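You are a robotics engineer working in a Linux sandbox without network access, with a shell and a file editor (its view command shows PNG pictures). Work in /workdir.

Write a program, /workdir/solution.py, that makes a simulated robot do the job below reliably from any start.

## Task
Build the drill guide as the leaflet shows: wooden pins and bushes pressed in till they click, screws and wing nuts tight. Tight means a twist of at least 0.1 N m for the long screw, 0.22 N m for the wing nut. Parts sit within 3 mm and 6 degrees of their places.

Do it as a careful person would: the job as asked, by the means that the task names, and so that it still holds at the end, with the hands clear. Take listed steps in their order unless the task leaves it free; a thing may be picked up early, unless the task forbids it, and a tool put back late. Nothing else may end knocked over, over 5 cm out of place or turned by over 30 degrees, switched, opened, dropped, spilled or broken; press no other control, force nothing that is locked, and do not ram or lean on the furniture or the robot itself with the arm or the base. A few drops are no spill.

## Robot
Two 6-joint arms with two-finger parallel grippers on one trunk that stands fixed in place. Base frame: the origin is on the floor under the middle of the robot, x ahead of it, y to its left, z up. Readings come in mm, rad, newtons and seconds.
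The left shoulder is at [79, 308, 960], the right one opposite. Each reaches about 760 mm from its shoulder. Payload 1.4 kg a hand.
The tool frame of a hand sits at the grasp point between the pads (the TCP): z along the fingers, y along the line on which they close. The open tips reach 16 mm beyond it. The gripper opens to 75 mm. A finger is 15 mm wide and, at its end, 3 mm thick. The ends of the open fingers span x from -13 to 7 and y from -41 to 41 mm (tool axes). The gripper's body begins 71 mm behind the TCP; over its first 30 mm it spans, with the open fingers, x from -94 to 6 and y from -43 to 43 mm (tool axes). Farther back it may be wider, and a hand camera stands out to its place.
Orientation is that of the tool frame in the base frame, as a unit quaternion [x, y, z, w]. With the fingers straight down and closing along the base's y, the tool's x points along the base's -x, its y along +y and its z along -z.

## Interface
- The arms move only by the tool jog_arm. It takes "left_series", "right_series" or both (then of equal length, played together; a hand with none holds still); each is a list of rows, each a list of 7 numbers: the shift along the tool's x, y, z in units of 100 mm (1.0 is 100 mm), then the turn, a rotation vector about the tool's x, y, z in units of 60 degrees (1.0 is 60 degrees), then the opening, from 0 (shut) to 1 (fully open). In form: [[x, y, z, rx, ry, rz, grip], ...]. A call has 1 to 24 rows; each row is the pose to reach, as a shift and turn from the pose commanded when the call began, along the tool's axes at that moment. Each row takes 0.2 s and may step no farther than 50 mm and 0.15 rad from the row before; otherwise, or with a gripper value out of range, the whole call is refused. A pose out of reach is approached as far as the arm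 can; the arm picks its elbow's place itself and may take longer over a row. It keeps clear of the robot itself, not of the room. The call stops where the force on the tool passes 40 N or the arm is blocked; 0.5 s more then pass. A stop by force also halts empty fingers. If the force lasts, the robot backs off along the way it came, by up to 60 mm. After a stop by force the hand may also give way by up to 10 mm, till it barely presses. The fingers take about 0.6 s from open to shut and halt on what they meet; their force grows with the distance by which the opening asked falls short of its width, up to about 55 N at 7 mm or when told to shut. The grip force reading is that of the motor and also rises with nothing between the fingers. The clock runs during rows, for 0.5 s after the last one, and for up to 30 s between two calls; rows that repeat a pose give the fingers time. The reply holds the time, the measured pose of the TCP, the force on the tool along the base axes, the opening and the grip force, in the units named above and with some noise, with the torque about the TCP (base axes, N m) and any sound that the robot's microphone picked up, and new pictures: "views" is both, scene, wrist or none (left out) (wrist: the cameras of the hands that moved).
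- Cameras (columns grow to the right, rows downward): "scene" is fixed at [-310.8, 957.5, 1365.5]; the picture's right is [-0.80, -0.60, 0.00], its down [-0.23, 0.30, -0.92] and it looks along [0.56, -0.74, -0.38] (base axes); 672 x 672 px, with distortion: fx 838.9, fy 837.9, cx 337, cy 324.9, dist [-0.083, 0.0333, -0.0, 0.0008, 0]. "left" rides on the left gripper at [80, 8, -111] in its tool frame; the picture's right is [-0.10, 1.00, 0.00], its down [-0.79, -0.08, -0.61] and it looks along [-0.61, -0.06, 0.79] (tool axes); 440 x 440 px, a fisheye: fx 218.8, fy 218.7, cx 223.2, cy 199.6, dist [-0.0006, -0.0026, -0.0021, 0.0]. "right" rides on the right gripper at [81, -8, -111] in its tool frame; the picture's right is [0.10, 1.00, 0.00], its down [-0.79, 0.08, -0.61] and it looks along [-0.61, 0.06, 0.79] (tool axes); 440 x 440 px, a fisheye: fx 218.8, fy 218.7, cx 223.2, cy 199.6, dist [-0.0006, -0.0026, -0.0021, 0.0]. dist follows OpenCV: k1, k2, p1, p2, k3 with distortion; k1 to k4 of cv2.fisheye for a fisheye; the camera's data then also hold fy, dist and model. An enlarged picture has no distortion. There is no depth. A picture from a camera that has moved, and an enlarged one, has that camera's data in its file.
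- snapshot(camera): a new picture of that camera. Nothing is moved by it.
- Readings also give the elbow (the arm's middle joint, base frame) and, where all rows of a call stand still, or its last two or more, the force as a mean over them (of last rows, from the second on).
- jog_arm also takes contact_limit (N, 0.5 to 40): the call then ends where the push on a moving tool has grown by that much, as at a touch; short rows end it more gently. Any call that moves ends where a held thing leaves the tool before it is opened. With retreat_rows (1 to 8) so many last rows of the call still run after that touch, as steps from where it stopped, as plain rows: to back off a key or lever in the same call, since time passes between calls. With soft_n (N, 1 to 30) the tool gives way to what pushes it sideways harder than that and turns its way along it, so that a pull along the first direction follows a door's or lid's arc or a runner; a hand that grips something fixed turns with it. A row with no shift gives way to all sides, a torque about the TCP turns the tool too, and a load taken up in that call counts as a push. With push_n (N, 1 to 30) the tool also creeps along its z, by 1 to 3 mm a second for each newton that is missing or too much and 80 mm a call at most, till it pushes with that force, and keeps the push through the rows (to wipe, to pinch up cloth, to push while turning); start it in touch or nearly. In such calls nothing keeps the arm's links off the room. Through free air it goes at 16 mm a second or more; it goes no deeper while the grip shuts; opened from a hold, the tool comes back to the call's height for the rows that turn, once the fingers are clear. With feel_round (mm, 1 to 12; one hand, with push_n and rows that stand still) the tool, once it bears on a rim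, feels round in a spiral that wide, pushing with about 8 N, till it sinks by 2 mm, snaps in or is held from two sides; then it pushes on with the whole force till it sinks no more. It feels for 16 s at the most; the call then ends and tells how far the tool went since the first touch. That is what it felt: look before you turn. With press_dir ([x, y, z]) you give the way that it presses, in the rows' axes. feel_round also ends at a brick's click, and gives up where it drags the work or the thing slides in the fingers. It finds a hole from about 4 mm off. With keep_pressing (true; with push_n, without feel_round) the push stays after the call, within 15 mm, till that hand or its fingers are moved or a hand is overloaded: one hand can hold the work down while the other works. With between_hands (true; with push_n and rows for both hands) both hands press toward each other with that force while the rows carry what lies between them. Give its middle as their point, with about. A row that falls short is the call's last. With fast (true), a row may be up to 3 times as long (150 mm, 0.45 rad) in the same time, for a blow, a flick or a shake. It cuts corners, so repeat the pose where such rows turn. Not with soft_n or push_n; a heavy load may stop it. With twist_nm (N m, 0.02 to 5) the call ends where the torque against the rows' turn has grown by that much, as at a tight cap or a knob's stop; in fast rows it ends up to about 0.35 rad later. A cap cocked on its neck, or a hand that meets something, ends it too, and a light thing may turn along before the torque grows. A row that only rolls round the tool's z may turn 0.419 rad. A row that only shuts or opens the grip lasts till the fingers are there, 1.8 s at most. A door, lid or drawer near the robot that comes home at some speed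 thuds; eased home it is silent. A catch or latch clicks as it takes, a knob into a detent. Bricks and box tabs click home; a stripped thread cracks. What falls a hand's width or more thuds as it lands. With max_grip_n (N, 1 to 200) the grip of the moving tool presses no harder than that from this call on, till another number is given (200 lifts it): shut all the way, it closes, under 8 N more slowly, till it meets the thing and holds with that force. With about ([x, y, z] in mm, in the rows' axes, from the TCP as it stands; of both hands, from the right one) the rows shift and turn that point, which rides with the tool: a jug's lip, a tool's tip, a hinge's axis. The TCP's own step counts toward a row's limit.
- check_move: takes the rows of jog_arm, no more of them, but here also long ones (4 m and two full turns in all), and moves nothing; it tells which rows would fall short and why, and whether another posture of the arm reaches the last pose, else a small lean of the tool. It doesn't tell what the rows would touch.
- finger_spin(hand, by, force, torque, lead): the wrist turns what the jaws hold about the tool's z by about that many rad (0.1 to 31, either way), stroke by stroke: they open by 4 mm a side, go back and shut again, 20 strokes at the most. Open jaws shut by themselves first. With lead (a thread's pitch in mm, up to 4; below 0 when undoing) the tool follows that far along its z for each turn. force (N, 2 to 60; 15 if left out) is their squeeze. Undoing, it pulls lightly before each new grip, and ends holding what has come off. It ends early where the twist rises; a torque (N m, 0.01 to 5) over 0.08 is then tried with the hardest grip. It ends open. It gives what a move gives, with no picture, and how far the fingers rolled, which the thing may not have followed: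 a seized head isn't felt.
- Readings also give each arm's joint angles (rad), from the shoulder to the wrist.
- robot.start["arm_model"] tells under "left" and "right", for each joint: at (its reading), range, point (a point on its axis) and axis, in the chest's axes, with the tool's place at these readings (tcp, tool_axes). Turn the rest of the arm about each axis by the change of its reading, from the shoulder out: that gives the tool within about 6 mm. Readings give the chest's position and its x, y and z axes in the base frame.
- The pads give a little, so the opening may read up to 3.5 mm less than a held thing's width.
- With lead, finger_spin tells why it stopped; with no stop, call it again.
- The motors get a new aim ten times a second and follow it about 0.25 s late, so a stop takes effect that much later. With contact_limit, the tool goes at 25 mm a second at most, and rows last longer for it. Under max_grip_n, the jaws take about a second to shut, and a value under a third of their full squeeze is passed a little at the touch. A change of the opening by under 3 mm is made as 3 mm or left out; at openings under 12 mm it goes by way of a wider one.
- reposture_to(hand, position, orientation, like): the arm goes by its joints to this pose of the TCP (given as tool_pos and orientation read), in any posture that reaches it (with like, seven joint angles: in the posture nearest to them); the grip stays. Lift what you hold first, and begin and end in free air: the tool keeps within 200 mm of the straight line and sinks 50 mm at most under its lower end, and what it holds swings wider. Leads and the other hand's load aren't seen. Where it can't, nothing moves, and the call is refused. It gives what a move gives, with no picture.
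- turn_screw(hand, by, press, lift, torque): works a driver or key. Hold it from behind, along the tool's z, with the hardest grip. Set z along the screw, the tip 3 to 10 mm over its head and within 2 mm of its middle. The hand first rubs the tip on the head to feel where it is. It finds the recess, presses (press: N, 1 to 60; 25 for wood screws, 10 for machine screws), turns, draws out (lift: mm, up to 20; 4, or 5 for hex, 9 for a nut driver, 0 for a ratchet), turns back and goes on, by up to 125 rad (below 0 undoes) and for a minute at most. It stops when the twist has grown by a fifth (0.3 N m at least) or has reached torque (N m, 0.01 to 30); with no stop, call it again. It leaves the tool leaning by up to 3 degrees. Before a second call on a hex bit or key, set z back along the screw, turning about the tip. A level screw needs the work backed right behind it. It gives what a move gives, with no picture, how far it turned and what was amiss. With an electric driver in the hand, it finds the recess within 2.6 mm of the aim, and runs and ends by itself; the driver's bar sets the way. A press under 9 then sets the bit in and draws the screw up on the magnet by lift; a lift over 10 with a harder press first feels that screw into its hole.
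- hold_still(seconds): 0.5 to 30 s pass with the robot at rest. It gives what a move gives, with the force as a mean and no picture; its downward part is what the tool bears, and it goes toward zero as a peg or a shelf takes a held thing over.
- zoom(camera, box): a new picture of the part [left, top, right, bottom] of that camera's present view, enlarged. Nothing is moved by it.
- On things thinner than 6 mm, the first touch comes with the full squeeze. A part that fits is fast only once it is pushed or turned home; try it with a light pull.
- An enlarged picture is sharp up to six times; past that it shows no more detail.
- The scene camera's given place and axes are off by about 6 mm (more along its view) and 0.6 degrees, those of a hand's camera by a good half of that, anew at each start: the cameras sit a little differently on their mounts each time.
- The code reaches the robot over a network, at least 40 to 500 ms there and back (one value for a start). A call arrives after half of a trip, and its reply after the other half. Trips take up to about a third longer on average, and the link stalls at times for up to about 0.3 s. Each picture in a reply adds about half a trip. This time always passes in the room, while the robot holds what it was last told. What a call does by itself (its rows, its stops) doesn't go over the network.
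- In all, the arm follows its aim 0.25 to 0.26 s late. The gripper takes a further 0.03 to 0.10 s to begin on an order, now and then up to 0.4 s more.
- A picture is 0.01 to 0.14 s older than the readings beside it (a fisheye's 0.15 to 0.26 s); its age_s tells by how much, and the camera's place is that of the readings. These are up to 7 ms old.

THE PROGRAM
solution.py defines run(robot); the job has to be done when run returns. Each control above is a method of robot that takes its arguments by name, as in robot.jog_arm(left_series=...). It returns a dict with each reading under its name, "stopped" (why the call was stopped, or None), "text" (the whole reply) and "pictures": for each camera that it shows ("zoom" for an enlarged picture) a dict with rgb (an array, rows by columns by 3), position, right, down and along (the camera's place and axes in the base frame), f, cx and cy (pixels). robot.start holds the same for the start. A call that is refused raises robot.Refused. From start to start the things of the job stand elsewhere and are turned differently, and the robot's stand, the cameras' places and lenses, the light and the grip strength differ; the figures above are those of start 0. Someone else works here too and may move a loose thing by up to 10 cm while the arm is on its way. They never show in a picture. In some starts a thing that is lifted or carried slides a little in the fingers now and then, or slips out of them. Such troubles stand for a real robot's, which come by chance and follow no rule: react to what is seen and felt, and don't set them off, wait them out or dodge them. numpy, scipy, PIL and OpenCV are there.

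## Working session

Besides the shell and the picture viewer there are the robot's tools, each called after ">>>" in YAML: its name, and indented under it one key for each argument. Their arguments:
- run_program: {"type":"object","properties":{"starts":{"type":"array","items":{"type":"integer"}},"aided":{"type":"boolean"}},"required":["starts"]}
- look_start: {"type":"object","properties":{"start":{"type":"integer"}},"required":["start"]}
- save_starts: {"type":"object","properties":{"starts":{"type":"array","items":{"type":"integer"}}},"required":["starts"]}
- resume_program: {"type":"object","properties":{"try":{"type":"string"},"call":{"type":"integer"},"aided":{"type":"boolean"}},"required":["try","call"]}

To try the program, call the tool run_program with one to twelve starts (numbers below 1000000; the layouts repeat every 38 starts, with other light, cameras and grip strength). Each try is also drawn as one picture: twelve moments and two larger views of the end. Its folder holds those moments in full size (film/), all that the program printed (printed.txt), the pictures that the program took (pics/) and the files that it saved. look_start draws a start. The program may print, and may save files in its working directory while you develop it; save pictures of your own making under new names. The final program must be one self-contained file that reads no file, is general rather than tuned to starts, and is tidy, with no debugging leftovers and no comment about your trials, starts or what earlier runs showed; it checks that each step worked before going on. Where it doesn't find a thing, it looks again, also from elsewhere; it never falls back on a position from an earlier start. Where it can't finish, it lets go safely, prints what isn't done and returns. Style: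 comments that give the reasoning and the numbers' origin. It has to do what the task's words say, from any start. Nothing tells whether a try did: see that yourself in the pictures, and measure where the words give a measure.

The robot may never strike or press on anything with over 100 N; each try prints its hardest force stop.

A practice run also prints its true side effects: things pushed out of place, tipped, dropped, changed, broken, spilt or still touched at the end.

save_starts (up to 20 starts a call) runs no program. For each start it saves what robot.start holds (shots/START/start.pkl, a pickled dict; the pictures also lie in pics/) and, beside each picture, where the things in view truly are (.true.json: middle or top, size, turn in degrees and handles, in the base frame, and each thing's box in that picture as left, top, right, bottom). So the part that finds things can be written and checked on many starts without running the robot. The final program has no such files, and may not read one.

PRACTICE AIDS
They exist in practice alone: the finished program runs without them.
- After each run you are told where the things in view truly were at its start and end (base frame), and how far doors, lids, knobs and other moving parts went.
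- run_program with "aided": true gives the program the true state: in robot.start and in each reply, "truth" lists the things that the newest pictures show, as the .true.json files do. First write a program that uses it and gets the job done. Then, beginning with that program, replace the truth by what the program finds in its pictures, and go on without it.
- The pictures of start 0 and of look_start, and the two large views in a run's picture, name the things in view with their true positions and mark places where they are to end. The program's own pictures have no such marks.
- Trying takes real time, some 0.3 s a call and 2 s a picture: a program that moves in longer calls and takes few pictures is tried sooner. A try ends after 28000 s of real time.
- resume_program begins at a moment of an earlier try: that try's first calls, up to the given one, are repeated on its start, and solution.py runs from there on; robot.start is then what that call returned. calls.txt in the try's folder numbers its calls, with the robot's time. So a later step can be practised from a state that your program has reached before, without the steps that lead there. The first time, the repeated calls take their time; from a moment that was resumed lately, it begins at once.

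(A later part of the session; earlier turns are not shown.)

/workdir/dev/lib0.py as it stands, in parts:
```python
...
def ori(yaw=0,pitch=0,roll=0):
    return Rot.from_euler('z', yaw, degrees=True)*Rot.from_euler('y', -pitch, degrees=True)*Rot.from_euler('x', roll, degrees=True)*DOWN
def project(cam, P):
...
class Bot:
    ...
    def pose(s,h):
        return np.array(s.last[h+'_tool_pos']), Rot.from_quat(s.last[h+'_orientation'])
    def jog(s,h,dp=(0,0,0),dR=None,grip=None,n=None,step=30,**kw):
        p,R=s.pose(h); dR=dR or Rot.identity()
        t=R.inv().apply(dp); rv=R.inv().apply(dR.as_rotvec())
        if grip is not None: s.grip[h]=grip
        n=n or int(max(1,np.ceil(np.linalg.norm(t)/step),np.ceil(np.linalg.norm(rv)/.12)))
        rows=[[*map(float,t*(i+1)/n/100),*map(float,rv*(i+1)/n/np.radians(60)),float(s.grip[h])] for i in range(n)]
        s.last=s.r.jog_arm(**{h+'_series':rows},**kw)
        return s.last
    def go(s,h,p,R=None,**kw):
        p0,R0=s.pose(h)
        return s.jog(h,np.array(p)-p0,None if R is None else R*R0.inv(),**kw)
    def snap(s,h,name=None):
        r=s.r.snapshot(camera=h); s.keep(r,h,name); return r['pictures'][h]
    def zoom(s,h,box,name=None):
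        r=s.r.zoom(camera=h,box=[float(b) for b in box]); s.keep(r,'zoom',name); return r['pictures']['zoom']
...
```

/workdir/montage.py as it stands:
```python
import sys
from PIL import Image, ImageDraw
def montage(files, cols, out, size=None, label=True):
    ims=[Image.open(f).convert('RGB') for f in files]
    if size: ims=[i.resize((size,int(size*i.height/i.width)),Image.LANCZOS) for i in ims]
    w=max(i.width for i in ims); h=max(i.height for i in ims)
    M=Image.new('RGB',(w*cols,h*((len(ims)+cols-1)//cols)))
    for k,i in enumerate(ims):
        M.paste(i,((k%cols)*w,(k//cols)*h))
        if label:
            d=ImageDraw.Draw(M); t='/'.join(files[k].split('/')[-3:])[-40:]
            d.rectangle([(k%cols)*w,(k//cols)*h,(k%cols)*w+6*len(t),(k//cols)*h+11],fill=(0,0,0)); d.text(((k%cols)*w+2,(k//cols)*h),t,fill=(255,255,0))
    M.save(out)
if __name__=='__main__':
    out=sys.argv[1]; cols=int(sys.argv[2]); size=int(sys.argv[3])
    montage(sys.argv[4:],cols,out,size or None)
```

View /workdir/pics/m1.png

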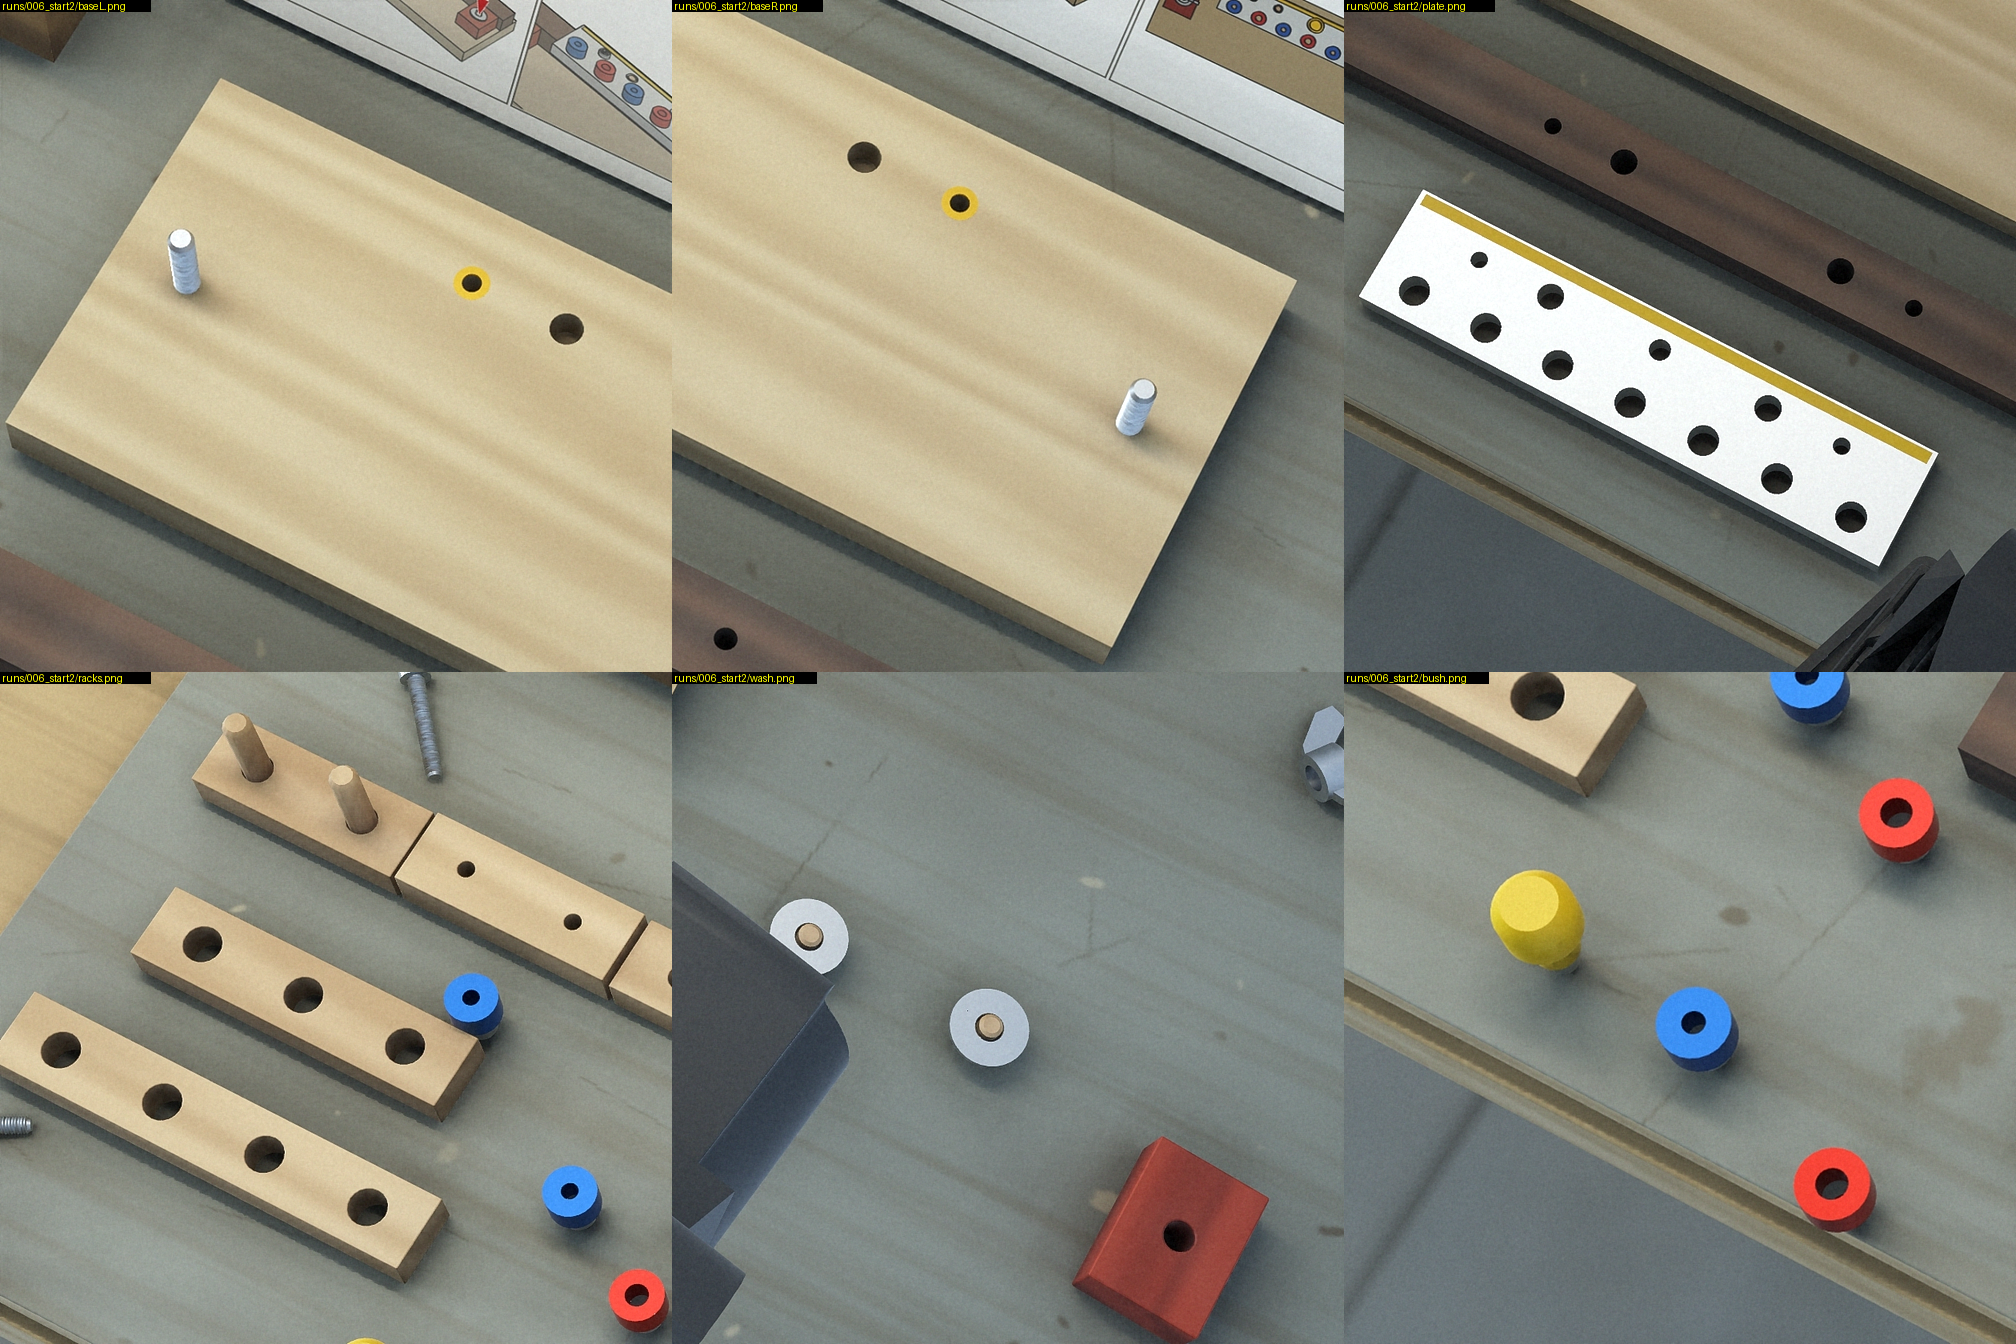

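View /workdir/pics/m2.png

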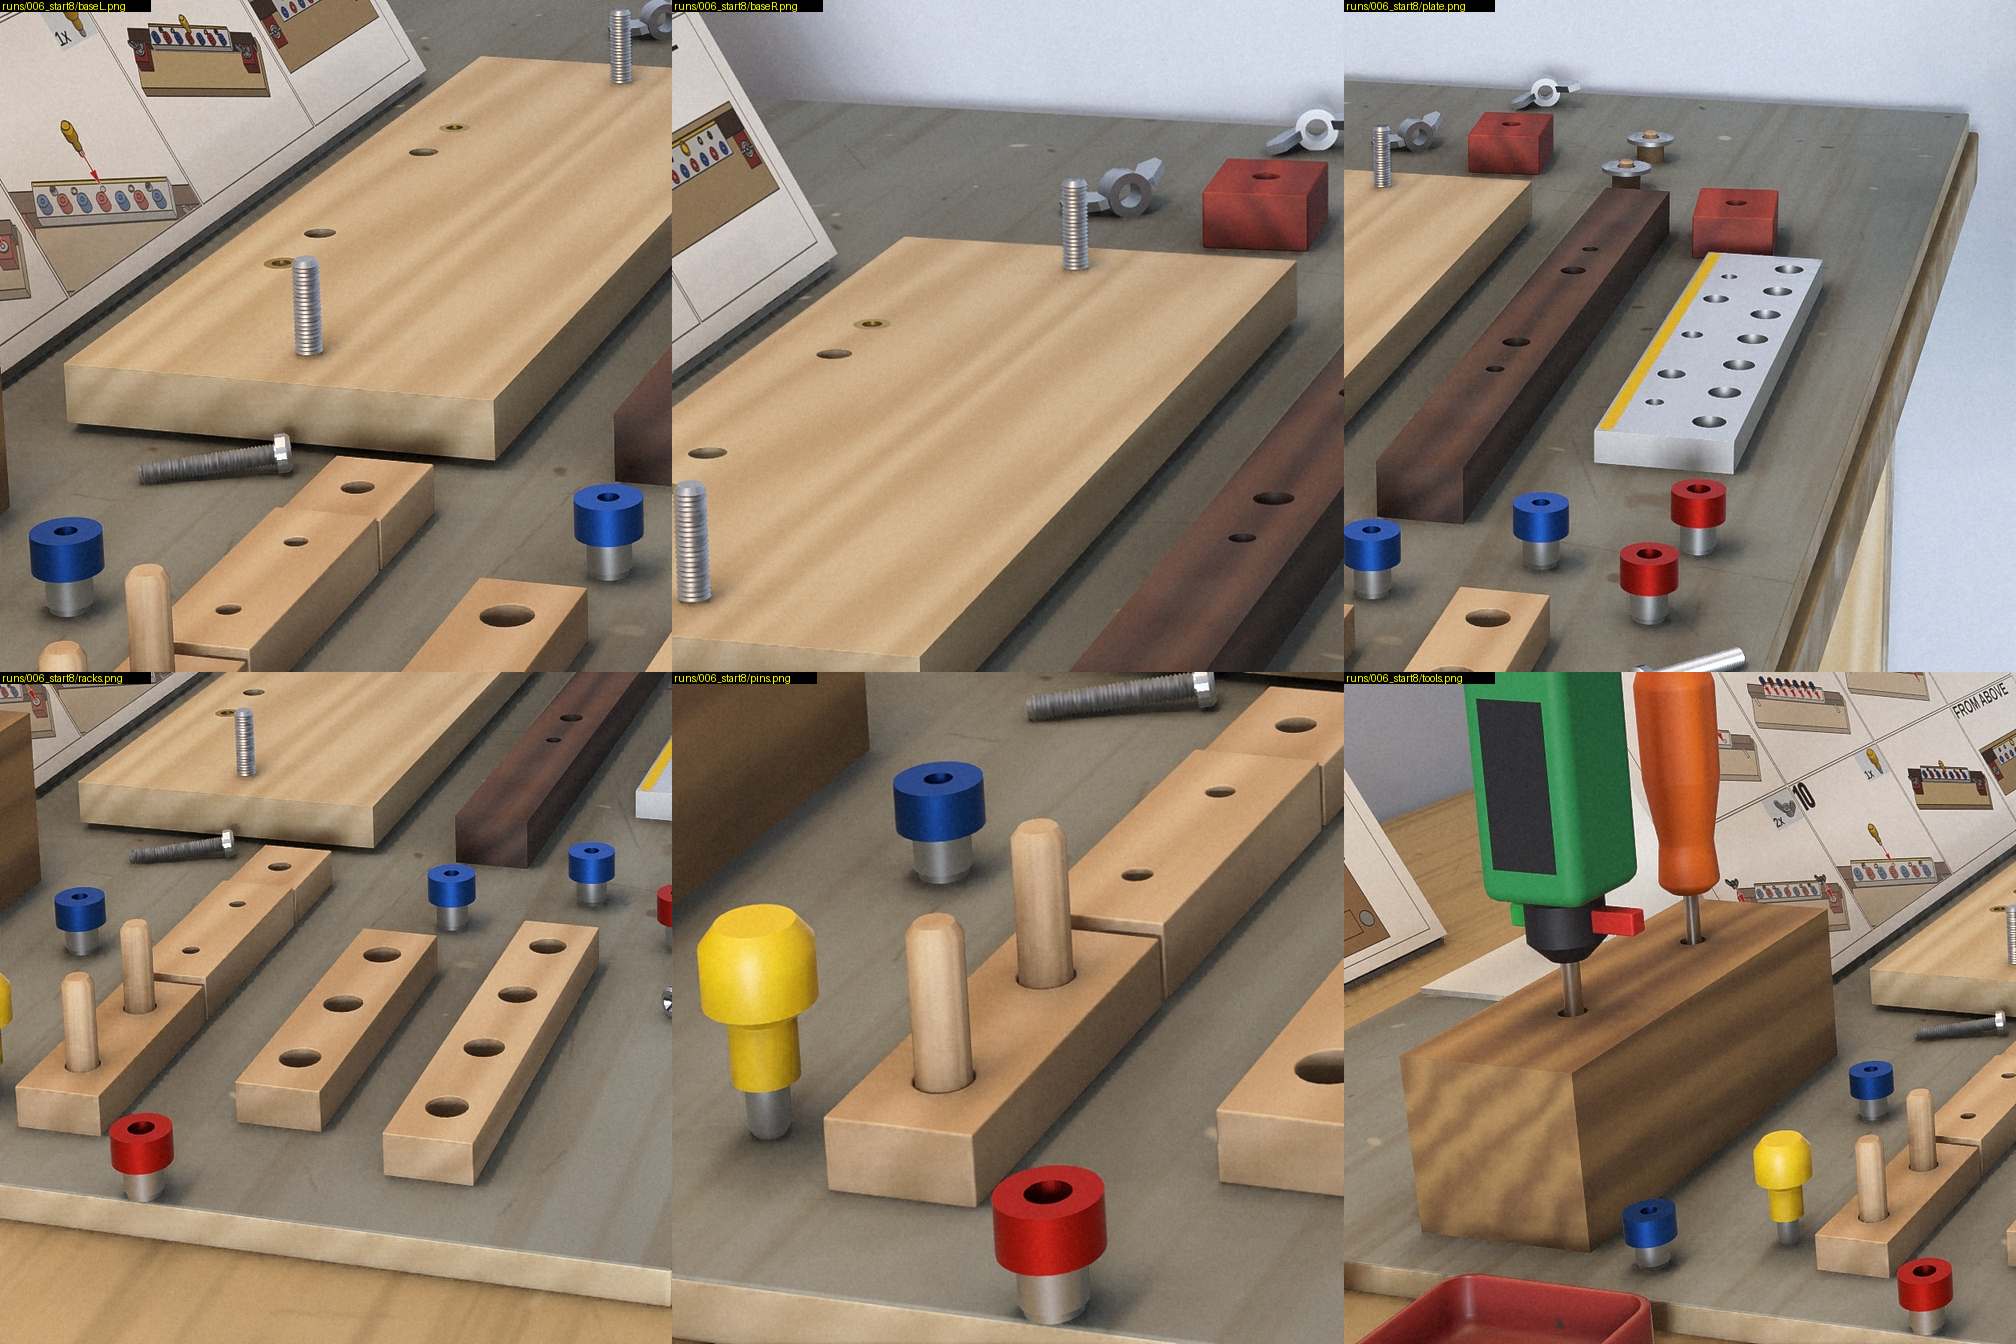

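```bash
cd /workdir; cat > dev/meas1.py <<'EOF'
import pickle,numpy as np,cv2
from lib0 import *
from scipy.optimize import least_squares
np.set_printoptions(precision=1,suppress=True)
def L(run,n): return pickle.load(open(f'/workdir/runs/{run}/{n}.pkl','rb'))['pic']
def adj(c,x):
    c=dict(c); R=Rot.from_rotvec(x[3:]); c['position']=c['position']+x[:3]
    for k in('right','down','along'): c[k]=R.apply(c[k])
    return c
def ray(c,u): return c['right']*(u[0]-c['cx'])/c['f']+c['down']*(u[1]-c['cy'])/c['f']+c['along']
def onz(c,u,z): d=ray(c,u); return c['position']+d*(z-c['position'][2])/d[2]
def onx(c,u,x): d=ray(c,u); return c['position']+d*(x-c['position'][0])/d[0]
C={n:L('006_start2',n) for n in 'baseL baseR plate racks wash bush'.split()}
obs=[('plate',(1423-1344,190),(510,-48,754)),('plate',(1360-1344,296),(460,-48,754)),('plate',(1938-1344,453),(510,-276,754)),('plate',(1879-1344,566),(460,-276,754)),
('wash',(989.5-672,1027.5-672),(575,-472,754)),('wash',(809-672,936-672),(575,-412,754)),('racks',(237,725-672),(625,238,786)),('racks',(343,777-672),(625,196,786)),('bush',(1694-1344,1021-672),(449,37,763)),('bush',(1832-1344,1184-672),(430,-13,763)),('bush',(1896-1344,813-672),(518,22,763))]
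def f(x): return np.r_[np.concatenate([project(adj(C[n],x),P)[0]-u for n,u,P in obs]),x[:3]/6,x[3:]/.01]
r=least_squares(f,np.zeros(6)); print(r.x,r.fun); A={n:adj(c,r.x) for n,c in C.items()}
o=np.array([100,-50,0])
def show(n,name,pts,z):
    print(name)
    for u in pts: print('   ',onz(A[n],(u[0]%672,u[1]%672),z)-o)
for z in (760,762):
  show('baseL','base',[(220,78),(7,423),(472,283),(566,328),(186,284)],z)
  show('baseR','base',[(1297,281),(1111,648),(864,157),(959,203),(1129,425)],z)
show('plate','plate',[(1414,291),(1486,327),(1557,365),(1630,402),(1703,440),(1777,478),(1851,517),(1479,260),(1550,296),(1660,350),(1768,408),(1842,446)],754)
show('plate','fence',[(1553,126),(1624,162),(1840,271),(1913,308)],762)
show('racks','racks',[(61,1050),(162,1101),(264,1154),(367,1207),(202,943),(303,995),(405,1047),(466,869),(573,922),(257,766),(361,818),(34,992),(443,1201),(403,1271),(176,887),(132,952),(484,1046),(442,1110),(192,777),(433,814),(395,877),(647,916),(607,987)],756)
show('wash','block',[(1163,1136),(1269,1199),(1197,1338),(1091,1273),(1179,1236)],762)
# diameters from dark blobs
for n,z in (('plate',754),('baseL',762),('racks',756),('bush',763),('wash',762)):
    g=C[n]['rgb'].max(2); m=(g<(60 if n=='plate' else 110)).astype(np.uint8)
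    if n=='plate': m=(cv2.GaussianBlur(g,(0,0),.7)<170).astype(np.uint8)
    cs,_=cv2.findContours(m,cv2.RETR_LIST,cv2.CHAIN_APPROX_NONE)
    for c in cs:
        if 30<len(c)<200:
            P=np.array([onz(A[n],u,z)[:2] for u in c[:,0]],np.float32); e=cv2.fitEllipse(P)
            if e[1][0]>.85*e[1][1]: print(n,np.array(e[0])-o[:2],np.array(e[1])+.3)
# side view
C={n:L('006_start8',n) for n in 'baseL baseR plate racks pins tools'.split()}
obs=[('plate',(1595,431),(410,52,754)),('plate',(1734,437),(360,52,754)),('plate',(1708,253),(410,-176,754)),('plate',(1822,259),(360,-176,754)),('plate',(1377,461),(470,118,762)),('plate',(1464,465),(440,118,762)),('plate',(1464,523),(440,118,742)),
('pins',(935,921),(525,338,786)),('pins',(1039,827),(525,296,786)),('pins',(1049,1191),(484,383,763)),('pins',(938,778),(579,230,763)),('plate',(1626,168),(475,-312,754)),('plate',(1650,139),(475,-372,754))]
obs=[(n,(u[0]%672,u[1]%672),P) for n,u,P in obs]
r=least_squares(f,np.zeros(6)); print(r.x,r.fun); A={n:adj(c,r.x) for n,c in C.items()}
def ony(c,u,y): d=ray(c,u); return c['position']+d*(y-c['position'][1])/d[1]
def up(n,name,pts,xy):
    c=A[n]; print(name)
    nn=np.r_[np.array(xy)-c['position'][:2],0]; nn/=np.linalg.norm(nn); side=np.cross(nn,[0,0,1])
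    for u in pts:
        d=ray(c,(u[0]%672,u[1]%672)); t=((np.r_[xy,0]-c['position'])@nn)/(d@nn); P=c['position']+d*t; print('   side %.1f z %.1f'%((P-np.r_[xy,0])@side,P[2]))
for u in [(65,366),(67,423),(494,402),(495,460)]: print('base end',ony(A['baseL'],u,-62+190)-[0,50,0])
up('baseL','stud',[(305,260),(309,350),(295,330),(322,330)],(575,98))
up('pins','rack',[(944,1083),(912,1083),(976,1083),(911,1000),(967,1000)],(525,338))
up('pins','index',[(755,917),(728,917),(698,945),(700,998),(818,998),(731,1020),(733,1080),(801,1080),(747,1100),(791,1100),(750,1125),(770,1131)],(559,339))
up('pins','bush',[(992,1191),(1107,1191),(995,1252),(1108,1252),(1016,1285),(1088,1285),(1018,1302),(1053,1309),(1026,1191),(1072,1191)],(484,383))
EOF
cd dev; python3 meas1.py
```

```text
[-2.9 -4.  -3.3 -0.  -0.   0. ] [ 0.2 -0.4 -1.1 -0.   0.1 -0.2 -0.5 -0.2 -0.1 -0.6  0.   0.4 -0.2 -0.7
  0.2 -0.3 -0.1  1.6  0.1 -0.3  0.9  0.1 -0.5 -0.7 -0.6 -0.3 -0.9  1. ]
base
    [636.8  69.5 760. ]
    [506.3  68.6 760. ]
    [611.8 -31.1 760. ]
    [611.8 -62.9 760. ]
    [571.   44.3 760. ]
base
    [ 636.4 -292.   760. ]
    [ 505.8 -291.8  760. ]
    [ 611.6 -159.4  760. ]
    [ 611.5 -191.4  760. ]
    [ 570.9 -267.1  760. ]
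base
    [635.8  68.8 762. ]
    [505.6  67.9 762. ]
    [610.9 -31.6 762. ]
    [610.9 -63.3 762. ]
    [570.2  43.7 762. ]
base
    [ 635.5 -292.   762. ]
    [ 505.1 -291.9  762. ]
    [ 610.7 -159.7  762. ]
    [ 610.6 -191.6  762. ]
    [ 570.1 -267.1  762. ]
plate
    [372.  -15.9 754. ]
    [372.4 -47.9 754. ]
    [372.  -79.8 754. ]
    [ 372.2 -111.9  754. ]
    [ 372.1 -143.9  754. ]
    [ 372.2 -176.   754. ]
    [ 372. -208.  754.]
    [395.  -31.9 754. ]
    [395.1 -63.7 754. ]
    [ 396.  -112.1  754. ]
    [ 395.1 -160.   754. ]
    [ 395.1 -192.1  754. ]
fence
    [455.2 -31.9 762. ]
    [455.1 -64.  762. ]
    [ 455.1 -159.8  762. ]
    [ 455.  -191.7  762. ]
racks
    [405.1 288.5 756. ]
    [405.3 248.7 756. ]
    [405.1 208.5 756. ]
    [405.  168.5 756. ]
    [460.5 269.  756. ]
    [460.1 228.6 756. ]
    [459.9 188.3 756. ]
    [526.  205.5 756. ]
    [526.  163.2 756. ]
    [526.  289.4 756. ]
    [525.8 247.3 756. ]
    [418.7 308.4 756. ]
    [418.5 147.6 756. ]
    [391.4 146.  756. ]
    [474.  288.3 756. ]
    [446.6 287.8 756. ]
    [472.6 165.3 756. ]
    [446.2 165.3 756. ]
    [511.9 306.7 756. ]
    [538.6 226.5 756. ]
    [512.1 225.1 756. ]
    [539.7 142.3 756. ]
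    [510.6 140.5 756. ]
block
    [ 466.4 -480.   762. ]
    [ 463.7 -515.1  762. ]
    [ 415.6 -512.   762. ]
    [ 418.6 -477.1  762. ]
    [ 440.9 -495.8  762. ]
plate [ 372.1 -207.8] [12.2 12.3]
plate [ 372.1 -175.8] [12.2 12.2]
plate [ 395.1 -191.9] [6.8 6.9]
plate [ 372.1 -143.8] [12.3 12.3]
plate [ 395.1 -159.8] [10.6 10.7]
plate [ 372.1 -111.8] [12.2 12.3]
plate [372.1 -79.8] [12.2 12.2]
plate [ 396.1 -111.8] [8.6 8.8]
plate [372.1 -47.8] [12.2 12.3]
plate [395.1 -63.8] [10.6 10.6]
plate [372.1 -15.8] [12.1 12.3]
plate [395.1 -31.7] [6.7 7. ]
baseL [474.8 -13.4] [3.3 3.7]
baseL [610.8 -63.4] [10.  10.1]
baseL [610.8 -31.4] [5.8 5.9]
racks [413.1  66.2] [17.2 18.7]
racks [420.1  74.7] [7.6 7.7]
racks [405.1 168.4] [13.  13.2]
racks [441.2 113.1] [5.6 5.7]
racks [405.1 208.5] [13.1 13.2]
racks [405.1 248.6] [13.1 13.1]
racks [405.2 288.7] [13.1 13.2]
racks [460.2 188.6] [13.1 13.2]
racks [485.8 178.8] [5.6 5.7]
racks [460.2 228.7] [13.1 13.2]
racks [460.2 268.8] [13.1 13.2]
racks [526.  163.4] [5.9 6. ]
racks [526.1 205.6] [5.9 6. ]
racks [524.8 246. ] [ 9.  10.2]
bush [303.1   9.3] [2.4 2.5]
bush [330.1  37.2] [7.7 7.7]
bush [349.1  87.3] [5.7 5.8]
bush [418.1  72.4] [7.6 7.7]
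bush [403.2 165.5] [13.  13.1]
wash [ 441.  -495.5] [9.7 9.9]
wash [ 472.7 -421. ] [8.3 8.7]
wash [ 472.7 -361.4] [8.3 8.4]
[ 3.9 10.9 -2.3 -0.  -0.  -0. ] [-0.2 -1.6  0.7  3.   0.2 -1.1  0.9 -0.2 -0.6 -0.7 -0.7  2.2  0.1  0.7
 -0.6 -0.2 -0.8 -1.4  1.  -0.8  0.5  1.9 -0.3 -0.8 -0.1 -0.6  0.6  1.8
 -0.4 -0.3 -0.4 -0.6]
base end [629.3  78.  767. ]
base end [629.8  78.  749.8]
base end [501.4  78.  766.4]
base end [501.7  78.  749.4]
stud
   side 6.6 z 792.3
   side 6.6 z 765.0
   side 2.9 z 771.3
   side 10.5 z 770.8
rack
   side -0.3 z 755.1
   side -5.7 z 755.8
   side 5.1 z 754.3
   side -4.9 z 771.6
   side 4.5 z 770.4
index
   side 0.1 z 783.7
   side -4.5 z 784.4
   side -9.9 z 779.8
   side -10.3 z 769.8
   side 9.6 z 766.8
   side -5.4 z 764.8
   side -5.9 z 753.3
   side 5.6 z 751.5
   side -3.8 z 749.1
   side 3.7 z 747.9
   side -3.6 z 744.2
   side -0.3 z 742.5
bush
   side -9.2 z 764.0
   side 9.0 z 761.6
   side -9.3 z 753.1
   side 8.6 z 750.7
   side -6.4 z 746.7
   side 5.1 z 745.2
   side -6.2 z 743.6
   side -0.7 z 741.6
   side -3.8 z 763.3
   side 3.4 z 762.4
```

```bash
cd /workdir; cat > solution.py <<'EOF'
import sys; sys.path.insert(0,'/workdir/dev')
from lib0 import *
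def run(robot):
    b=Bot(robot); h='right'
    def pr(t): 
        r=b.last; print(t,r['time'],r[h+'_tool_pos'],r[h+'_contact_force'],r[h+'_gripper_width'],r[h+'_grasp_force'],r['stopped'])
    b.go('left',[250,300,1150],ori(0))
    b.go(h,[470,-268,840],ori()); pr('a'); b.go(h,[470,-268,840],ori()); pr('a')
    b.zoom(h,[160,130,290,260],'z0')
    b.go(h,[470,-268,793],ori(),step=10); pr('b')
    b.zoom(h,[160,130,290,260],'z1')
    b.jog(h,grip=0,n=1); pr('c')
    b.zoom(h,[160,130,290,260],'z2'); b.zoom(h,[190,160,260,230],'z2b')
    b.snap('scene','s0')
    for i in range(3):
        b.jog(h,[-8,0,0],n=4); pr('pull')
    b.snap('scene','s1')
    for i in range(4):
        b.jog(h,[0,-14,0],n=4); pr('pull')
    b.snap('scene','s2')
    b.jog(h,grip=1,n=1); b.jog(h,[0,0,80])
    b.jog(h,grip=0,n=1); pr('closed'); b.snap(h,'closed'); b.zoom(h,[160,130,290,260],'z3');  b.zoom(h,[190,160,260,230],'z3b')
EOF
```

```text
(no output)
```

>>> run_program:
  starts: [1]
  aided: true

```text
start 1: the program ran to its end; ended at 25 s after 25 calls; force stops 0; side effects: none; picture: runs/007_start1/film.png
truly, at the start (base frame, mm): guide fence middle [355.0, -112.0, 752.0], turned -90.0 degrees; bush plate middle [285.0, -112.0, 748.0], turned -90.0 degrees; stop block middle [263.0, -304.0, 752.0], turned 74.0 degrees; wide washer middle [375.0, -362.0, 753.0], turned -90.0 degrees; stop block middle [256.0, -367.0, 752.0], turned 109.0 degrees; wide washer middle [375.0, -422.0, 753.0], turned -90.0 degrees; index pin middle [286.0, 70.0, 762.0], turned 119.0 degrees; blue drill bush middle [235.0, 220.0, 752.0], turned -147.0 degrees; red drill bush middle [265.0, 158.0, 752.0], turned 107.0 degrees; blue drill bush middle [332.0, 207.0, 753.0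], turned -84.0 degrees; red drill bush middle [465.0, 236.0, 752.0], turned 31.0 degrees; blue drill bush middle [237.0, 305.0, 752.0], turned 131.0 degrees; red drill bush middle [379.0, 158.0, 752.0], turned 106.0 degrees; blue drill bush middle [230.0, 162.0, 752.0], turned 78.0 degrees; locating pin middle [425.0, 288.0, 764.0], turned -90.0 degrees; long screw middle [260.0, 34.0, 746.0], turned -19.0 degrees
truly, at the end (base frame, mm): guide fence middle [355.0, -112.0, 752.0], turned -90.0 degrees; bush plate middle [285.0, -112.0, 748.0], turned -90.0 degrees; stop block middle [263.0, -304.0, 752.0], turned 74.0 degrees; wide washer middle [375.0, -362.0, 753.0], turned -90.0 degrees; stop block middle [256.0, -367.0, 752.0], turned 109.0 degrees; wide washer middle [375.0, -422.0, 753.0], turned -90.0 degrees; index pin middle [286.0, 70.0, 762.0], turned 119.0 degrees; blue drill bush middle [235.0, 220.0, 752.0], turned -147.0 degrees; red drill bush middle [265.0, 158.0, 752.0], turned 107.0 degrees; blue drill bush middle [332.0, 207.0, 752.0], turned -84.0 degrees; red drill bush middle [465.0, 236.0, 752.0], turned 31.0 degrees; blue drill bush middle [237.0, 305.0, 752.0], turned 131.0 degrees; red drill bush middle [379.0, 158.0, 752.0], turned 106.0 degrees; blue drill bush middle [230.0, 162.0, 752.0], turned 78.0 degrees; locating pin middle [425.0, 288.0, 764.0], turned -90.0 degrees; long screw middle [260.0, 34.0, 746.0], turned -19.0 degrees
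a 3.6 [470.8, -266.6, 843.2] [-10.0, -0.9, -0.9] 74.9 0.1 None
a 4.5 [470.6, -268.4, 841.2] [-0.1, 0.5, 0.5] 74.9 0.0 None
b 6.4 [467.1, -267.9, 792.3] [-5.1, -0.3, 1.5] 74.9 0.0 None
c 8.2 [466.5, -266.8, 790.7] [-2.6, -0.9, 0.0] 7.3 54.8 None
pull 10.8 [466.1, -266.6, 790.8] [5.1, -0.2, 0.7] 7.3 55.1 None
pull 12.3 [465.3, -266.2, 790.9] [6.4, 0.7, 0.1] 7.3 54.4 None
pull 13.7 [462.0, -265.9, 790.8] [5.1, 0.2, 0.6] 7.3 55.2 None
pull 15.6 [459.5, -271.7, 790.9] [8.0, 4.4, 0.5] 7.3 55.2 None
pull 17.0 [455.3, -284.3, 790.1] [-0.1, 2.1, -0.2] 7.3 55.3 None
pull 18.4 [452.4, -299.1, 789.8] [-0.7, 4.4, 1.6] 7.3 55.1 None
pull 19.9 [450.6, -312.2, 789.8] [-0.8, 2.9, -0.9] 7.3 54.7 None
closed 24.2 [444.1, -325.1, 871.4] [-1.8, 0.0, -0.6] 0.0 39.2 None
```

```bash
cd /workdir; python3 montage.py pics/m1.png 4 440 runs/007_start1/{s0,s1,s2,closed,z0,z1,z2,z2b,z3,z3b}.png
```

```text
(no output)
```

View /workdir/pics/m1.png

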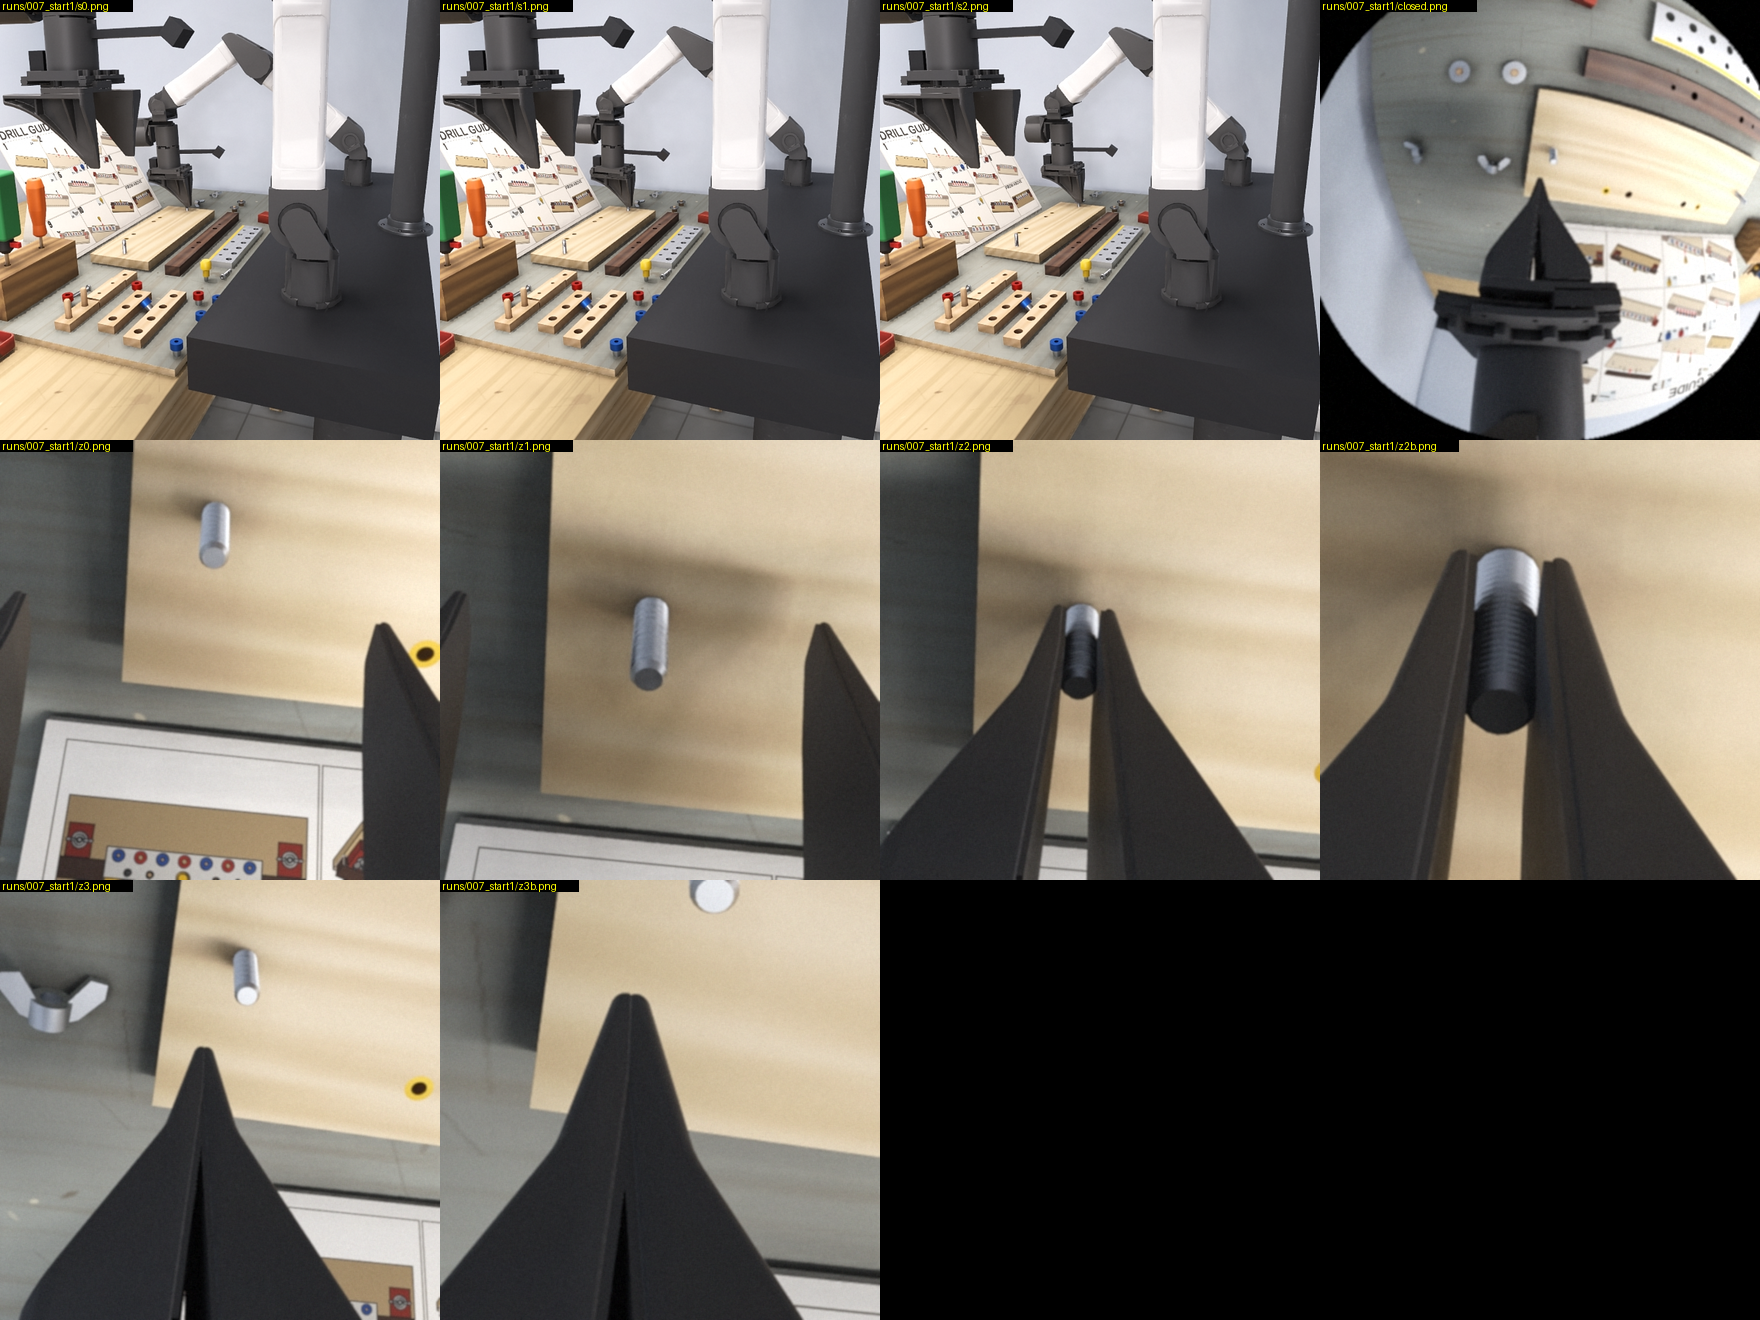

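```bash
cd /workdir; cat > solution.py <<'EOF'
import sys,time; sys.path.insert(0,'/workdir/dev')
from lib0 import *
def run(robot):
    b=Bot(robot); h='right'; np.set_printoptions(precision=1,suppress=True)
    r=robot.snapshot(camera=h); print(r.keys())
    P=np.array([450,-150,850.])
    def pr(t): 
        r=b.last; p,R=b.pose(h); print(t,r['time'],p-P,np.degrees((R*ori().inv()).as_rotvec()),r[h+'_contact_force'],r['stopped'] or '')
    b.go(h,P,ori()); pr('a')
    for i in range(3): b.last=robot.hold_still(seconds=1); pr('hold')
    for ax in range(3):
        for s in (1,1,1,1,1,1,-1,-1,-1,-1,-1,-1):
            d=np.zeros(3); d[ax]=s; b.jog(h,d); pr('step%d %d'%(ax,s))
    for i in range(6): b.go(h,P,ori()); pr('go')
    b.jog(h,[0,0,50]);pr('up'); b.jog(h,[0,0,-50]);pr('down')
    b.jog(h,[50,0,0]);pr('x'); b.jog(h,[-50,0,0]);pr('back')
    b.jog(h,[0,50,0]);pr('y'); b.jog(h,[0,-50,0]);pr('back')
    b.jog(h,[0,0,50],n=10);pr('up'); b.jog(h,[0,0,-50],n=10);pr('down')
    for i in range(3): b.jog(h,[0,0,0],n=3); pr('zero')
EOF
```

```text
(no output)
```

>>> run_program:
  starts: [0]

```text
start 0: the program ran to its end; ended at 61 s after 58 calls; force stops 0; side effects: none; picture: runs/008_start0/film.png
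truly, at the start (base frame, mm): guide fence middle [455.0, -112.0, 752.0], turned -90.0 degrees; bush plate middle [385.0, -112.0, 748.0], turned -90.0 degrees; stop block middle [357.0, -311.0, 752.0], turned -12.0 degrees; wide washer middle [475.0, -362.0, 753.0], turned -90.0 degrees; stop block middle [573.0, -484.0, 752.0], turned -83.0 degrees; wide washer middle [475.0, -422.0, 753.0], turned -90.0 degrees; index pin middle [348.0, 77.0, 762.0], turned 179.0 degrees; blue drill bush middle [454.0, 331.0, 752.0], turned -91.0 degrees; red drill bush middle [500.0, 321.0, 752.0], turned 64.0 degrees; blue drill bush middle [352.0, 36.0, 752.0], turned -68.0 degrees; red drill bush middle [598.0, 149.0, 752.0], turned 95.0 degrees; blue drill bush middle [599.0, 211.0, 752.0], turned -165.0 degrees; red drill bush middle [368.0, 247.0, 752.0], turned -107.0 degrees; blue drill bush middle [341.0, 180.0, 752.0], turned -114.0 degrees; locating pin middle [525.0, 288.0, 764.0], turned -90.0 degrees; long screw middle [329.0, 219.0, 744.0], turned 108.0 degrees
truly, at the end (base frame, mm): guide fence middle [455.0, -112.0, 752.0], turned -90.0 degrees; bush plate middle [385.0, -112.0, 748.0], turned -90.0 degrees; stop block middle [357.0, -311.0, 752.0], turned -12.0 degrees; wide washer middle [475.0, -362.0, 753.0], turned -90.0 degrees; stop block middle [573.0, -484.0, 752.0], turned -83.0 degrees; wide washer middle [475.0, -422.0, 753.0], turned -90.0 degrees; index pin middle [348.0, 77.0, 762.0], turned 179.0 degrees; blue drill bush middle [454.0, 331.0, 752.0], turned -91.0 degrees; red drill bush middle [500.0, 321.0, 752.0], turned 64.0 degrees; blue drill bush middle [352.0, 36.0, 752.0], turned -68.0 degrees; red drill bush middle [598.0,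 149.0, 752.0], turned 95.0 degrees; blue drill bush middle [599.0, 211.0, 752.0], turned -165.0 degrees; red drill bush middle [368.0, 247.0, 752.0], turned -107.0 degrees; blue drill bush middle [341.0, 180.0, 752.0], turned -114.0 degrees; locating pin middle [525.0, 288.0, 764.0], turned -90.0 degrees; long screw middle [329.0, 219.0, 744.0], turned 108.0 degrees
1.4  1.5 -1.3] [-0.2  0.5  0.2] [3.3, 0.9, -0.2] 
step1 1 21.2 [-1.5  1.3 -1.4] [-0.2  0.6  0.1] [-8.4, -3.3, -2.5] 
step1 1 22.0 [-1.6  2.1 -1.3] [-0.2  0.6  0.1] [-8.4, -2.9, -1.0] 
step1 1 22.9 [-0.1  3.7  0.5] [-0.1  0.1  0.1] [-1.8, -1.9, -0.2] 
step1 1 23.8 [-0.2  4.1  0.5] [-0.1  0.1  0.2] [-2.4, -0.1, -0.9] 
step1 -1 24.7 [-0.1  4.1  0.5] [-0.1  0.1  0.2] [-1.0, -1.3, -0.2] 
step1 -1 25.6 [0.  3.8 0.5] [0.  0.  0.1] [1.1, 0.7, 0.4] 
step1 -1 26.5 [-0.2  2.  -0.7] [-0.1  0.2  0. ] [-2.1, -1.2, 0.8] 
step1 -1 27.4 [-0.5  2.4 -0.5] [-0.1  0.2  0. ] [1.0, 1.3, -0.3] 
step1 -1 28.3 [-0.4  2.1 -0.5] [-0.1  0.2  0. ] [1.6, 0.9, 0.9] 
step1 -1 29.2 [-0.6  1.4 -1.1] [-0.1  0.3  0. ] [2.2, 0.9, -0.1] 
step2 1 30.1 [-0.8  1.1 -1.1] [-0.2  0.5  0. ] [-4.7, -1.3, -0.9] 
step2 1 30.9 [-0.8  1.1 -0.8] [-0.2  0.5  0. ] [-0.9, 0.6, -0.2] 
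step2 1 31.8 [-0.9  1.4 -0.1] [-0.2  0.3  0. ] [0.6, 1.6, -0.8] 
step2 1 32.7 [-1.5  1.2  0.9] [-0.2  0.3  0.1] [0.0, -0.3, -1.2] 
step2 1 33.6 [-1.4  1.2  0.8] [-0.2  0.3  0.1] [1.6, 0.9, -1.0] 
step2 1 34.5 [-0.9  0.9  2.5] [-0.2  0.3  0.1] [1.9, 1.4, -1.0] 
step2 -1 35.4 [-0.9  0.8  2.4] [-0.2  0.3  0.1] [0.7, 0.3, -0.8] 
step2 -1 36.2 [-0.5  1.1  2.8] [-0.1  0.2  0.1] [7.8, 2.4, 0.6] 
step2 -1 37.1 [-0.4  0.6  2.3] [-0.1  0.3  0.1] [0.8, 1.4, -0.1] 
step2 -1 38.0 [-0.8  0.8  1.5] [-0.1  0.2  0.1] [2.4, 1.2, 0.4] 
step2 -1 38.9 [-0.8  0.7  1.1] [-0.1  0.2  0.1] [2.2, 1.5, 0.2] 
step2 -1 39.8 [-0.8  0.6  0.6] [-0.1  0.2  0.1] [1.7, 1.5, 0.1] 
go 40.7 [ 0.9  0.2 -0.3] [ 0.  -0.1  0. ] [2.3, 1.1, 0.4] 
go 41.7 [-1.  -0.5 -1.9] [-0.1  0.2  0. ] [0.5, 0.1, -0.4] 
go 42.5 [-0.2  0.1 -0.1] [0.  0.1 0. ] [-3.4, -0.9, -0.1] 
go 43.4 [0.3 0.1 0. ] [0. 0. 0.] [2.0, 1.1, -0.3] 
go 44.3 [0.3 0.1 0. ] [0. 0. 0.] [1.8, 1.3, -0.4] 
go 45.2 [ 0.2 -0.2  0. ] [0. 0. 0.] [1.9, 1.1, 0.1] 
up 46.2 [-0.7 -0.7 47.6] [0.  0.2 0. ] [-4.0, -1.6, -2.6] 
down 47.3 [1.4 1.  6.2] [ 0.3 -1.   0.1] [0.0, -0.4, 2.7] 
x 48.4 [50.2 -0.3  3.6] [ 0.2 -0.8 -0.1] [-12.0, -3.9, -1.1] 
back 49.5 [ 2.5 -1.9  0.2] [ 0.2 -0.6  0. ] [9.6, 1.9, 0.6] 
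y 50.6 [ 0.5 46.9  3. ] [ 0.3 -0.7  0. ] [-6.2, -3.5, -1.5] 
back 51.7 [ 0.5 -0.7  0.3] [ 0.2 -0.5 -0.1] [8.9, 3.8, -0.2] 
up 54.4 [-0.4 -1.6 47.7] [ 0.  -0.1 -0.1] [-0.2, -0.4, -1.5] 
down 57.1 [ 2.1 -0.5  5.3] [ 0.2 -0.9 -0.1] [1.0, -0.2, 1.2] 
zero 58.4 [ 2.1 -0.5  5.4] [ 0.2 -0.8 -0.1] [0.6, -0.2, 1.3] 
zero 59.6 [ 2.  -0.5  5.3] [ 0.2 -0.8 -0.1] [0.7, 0.2, 0.3] 
zero 60.9 [ 2.  -0.5  5.3] [ 0.2 -0.8 -0.1] [0.0, 0.3, 0.2]
```

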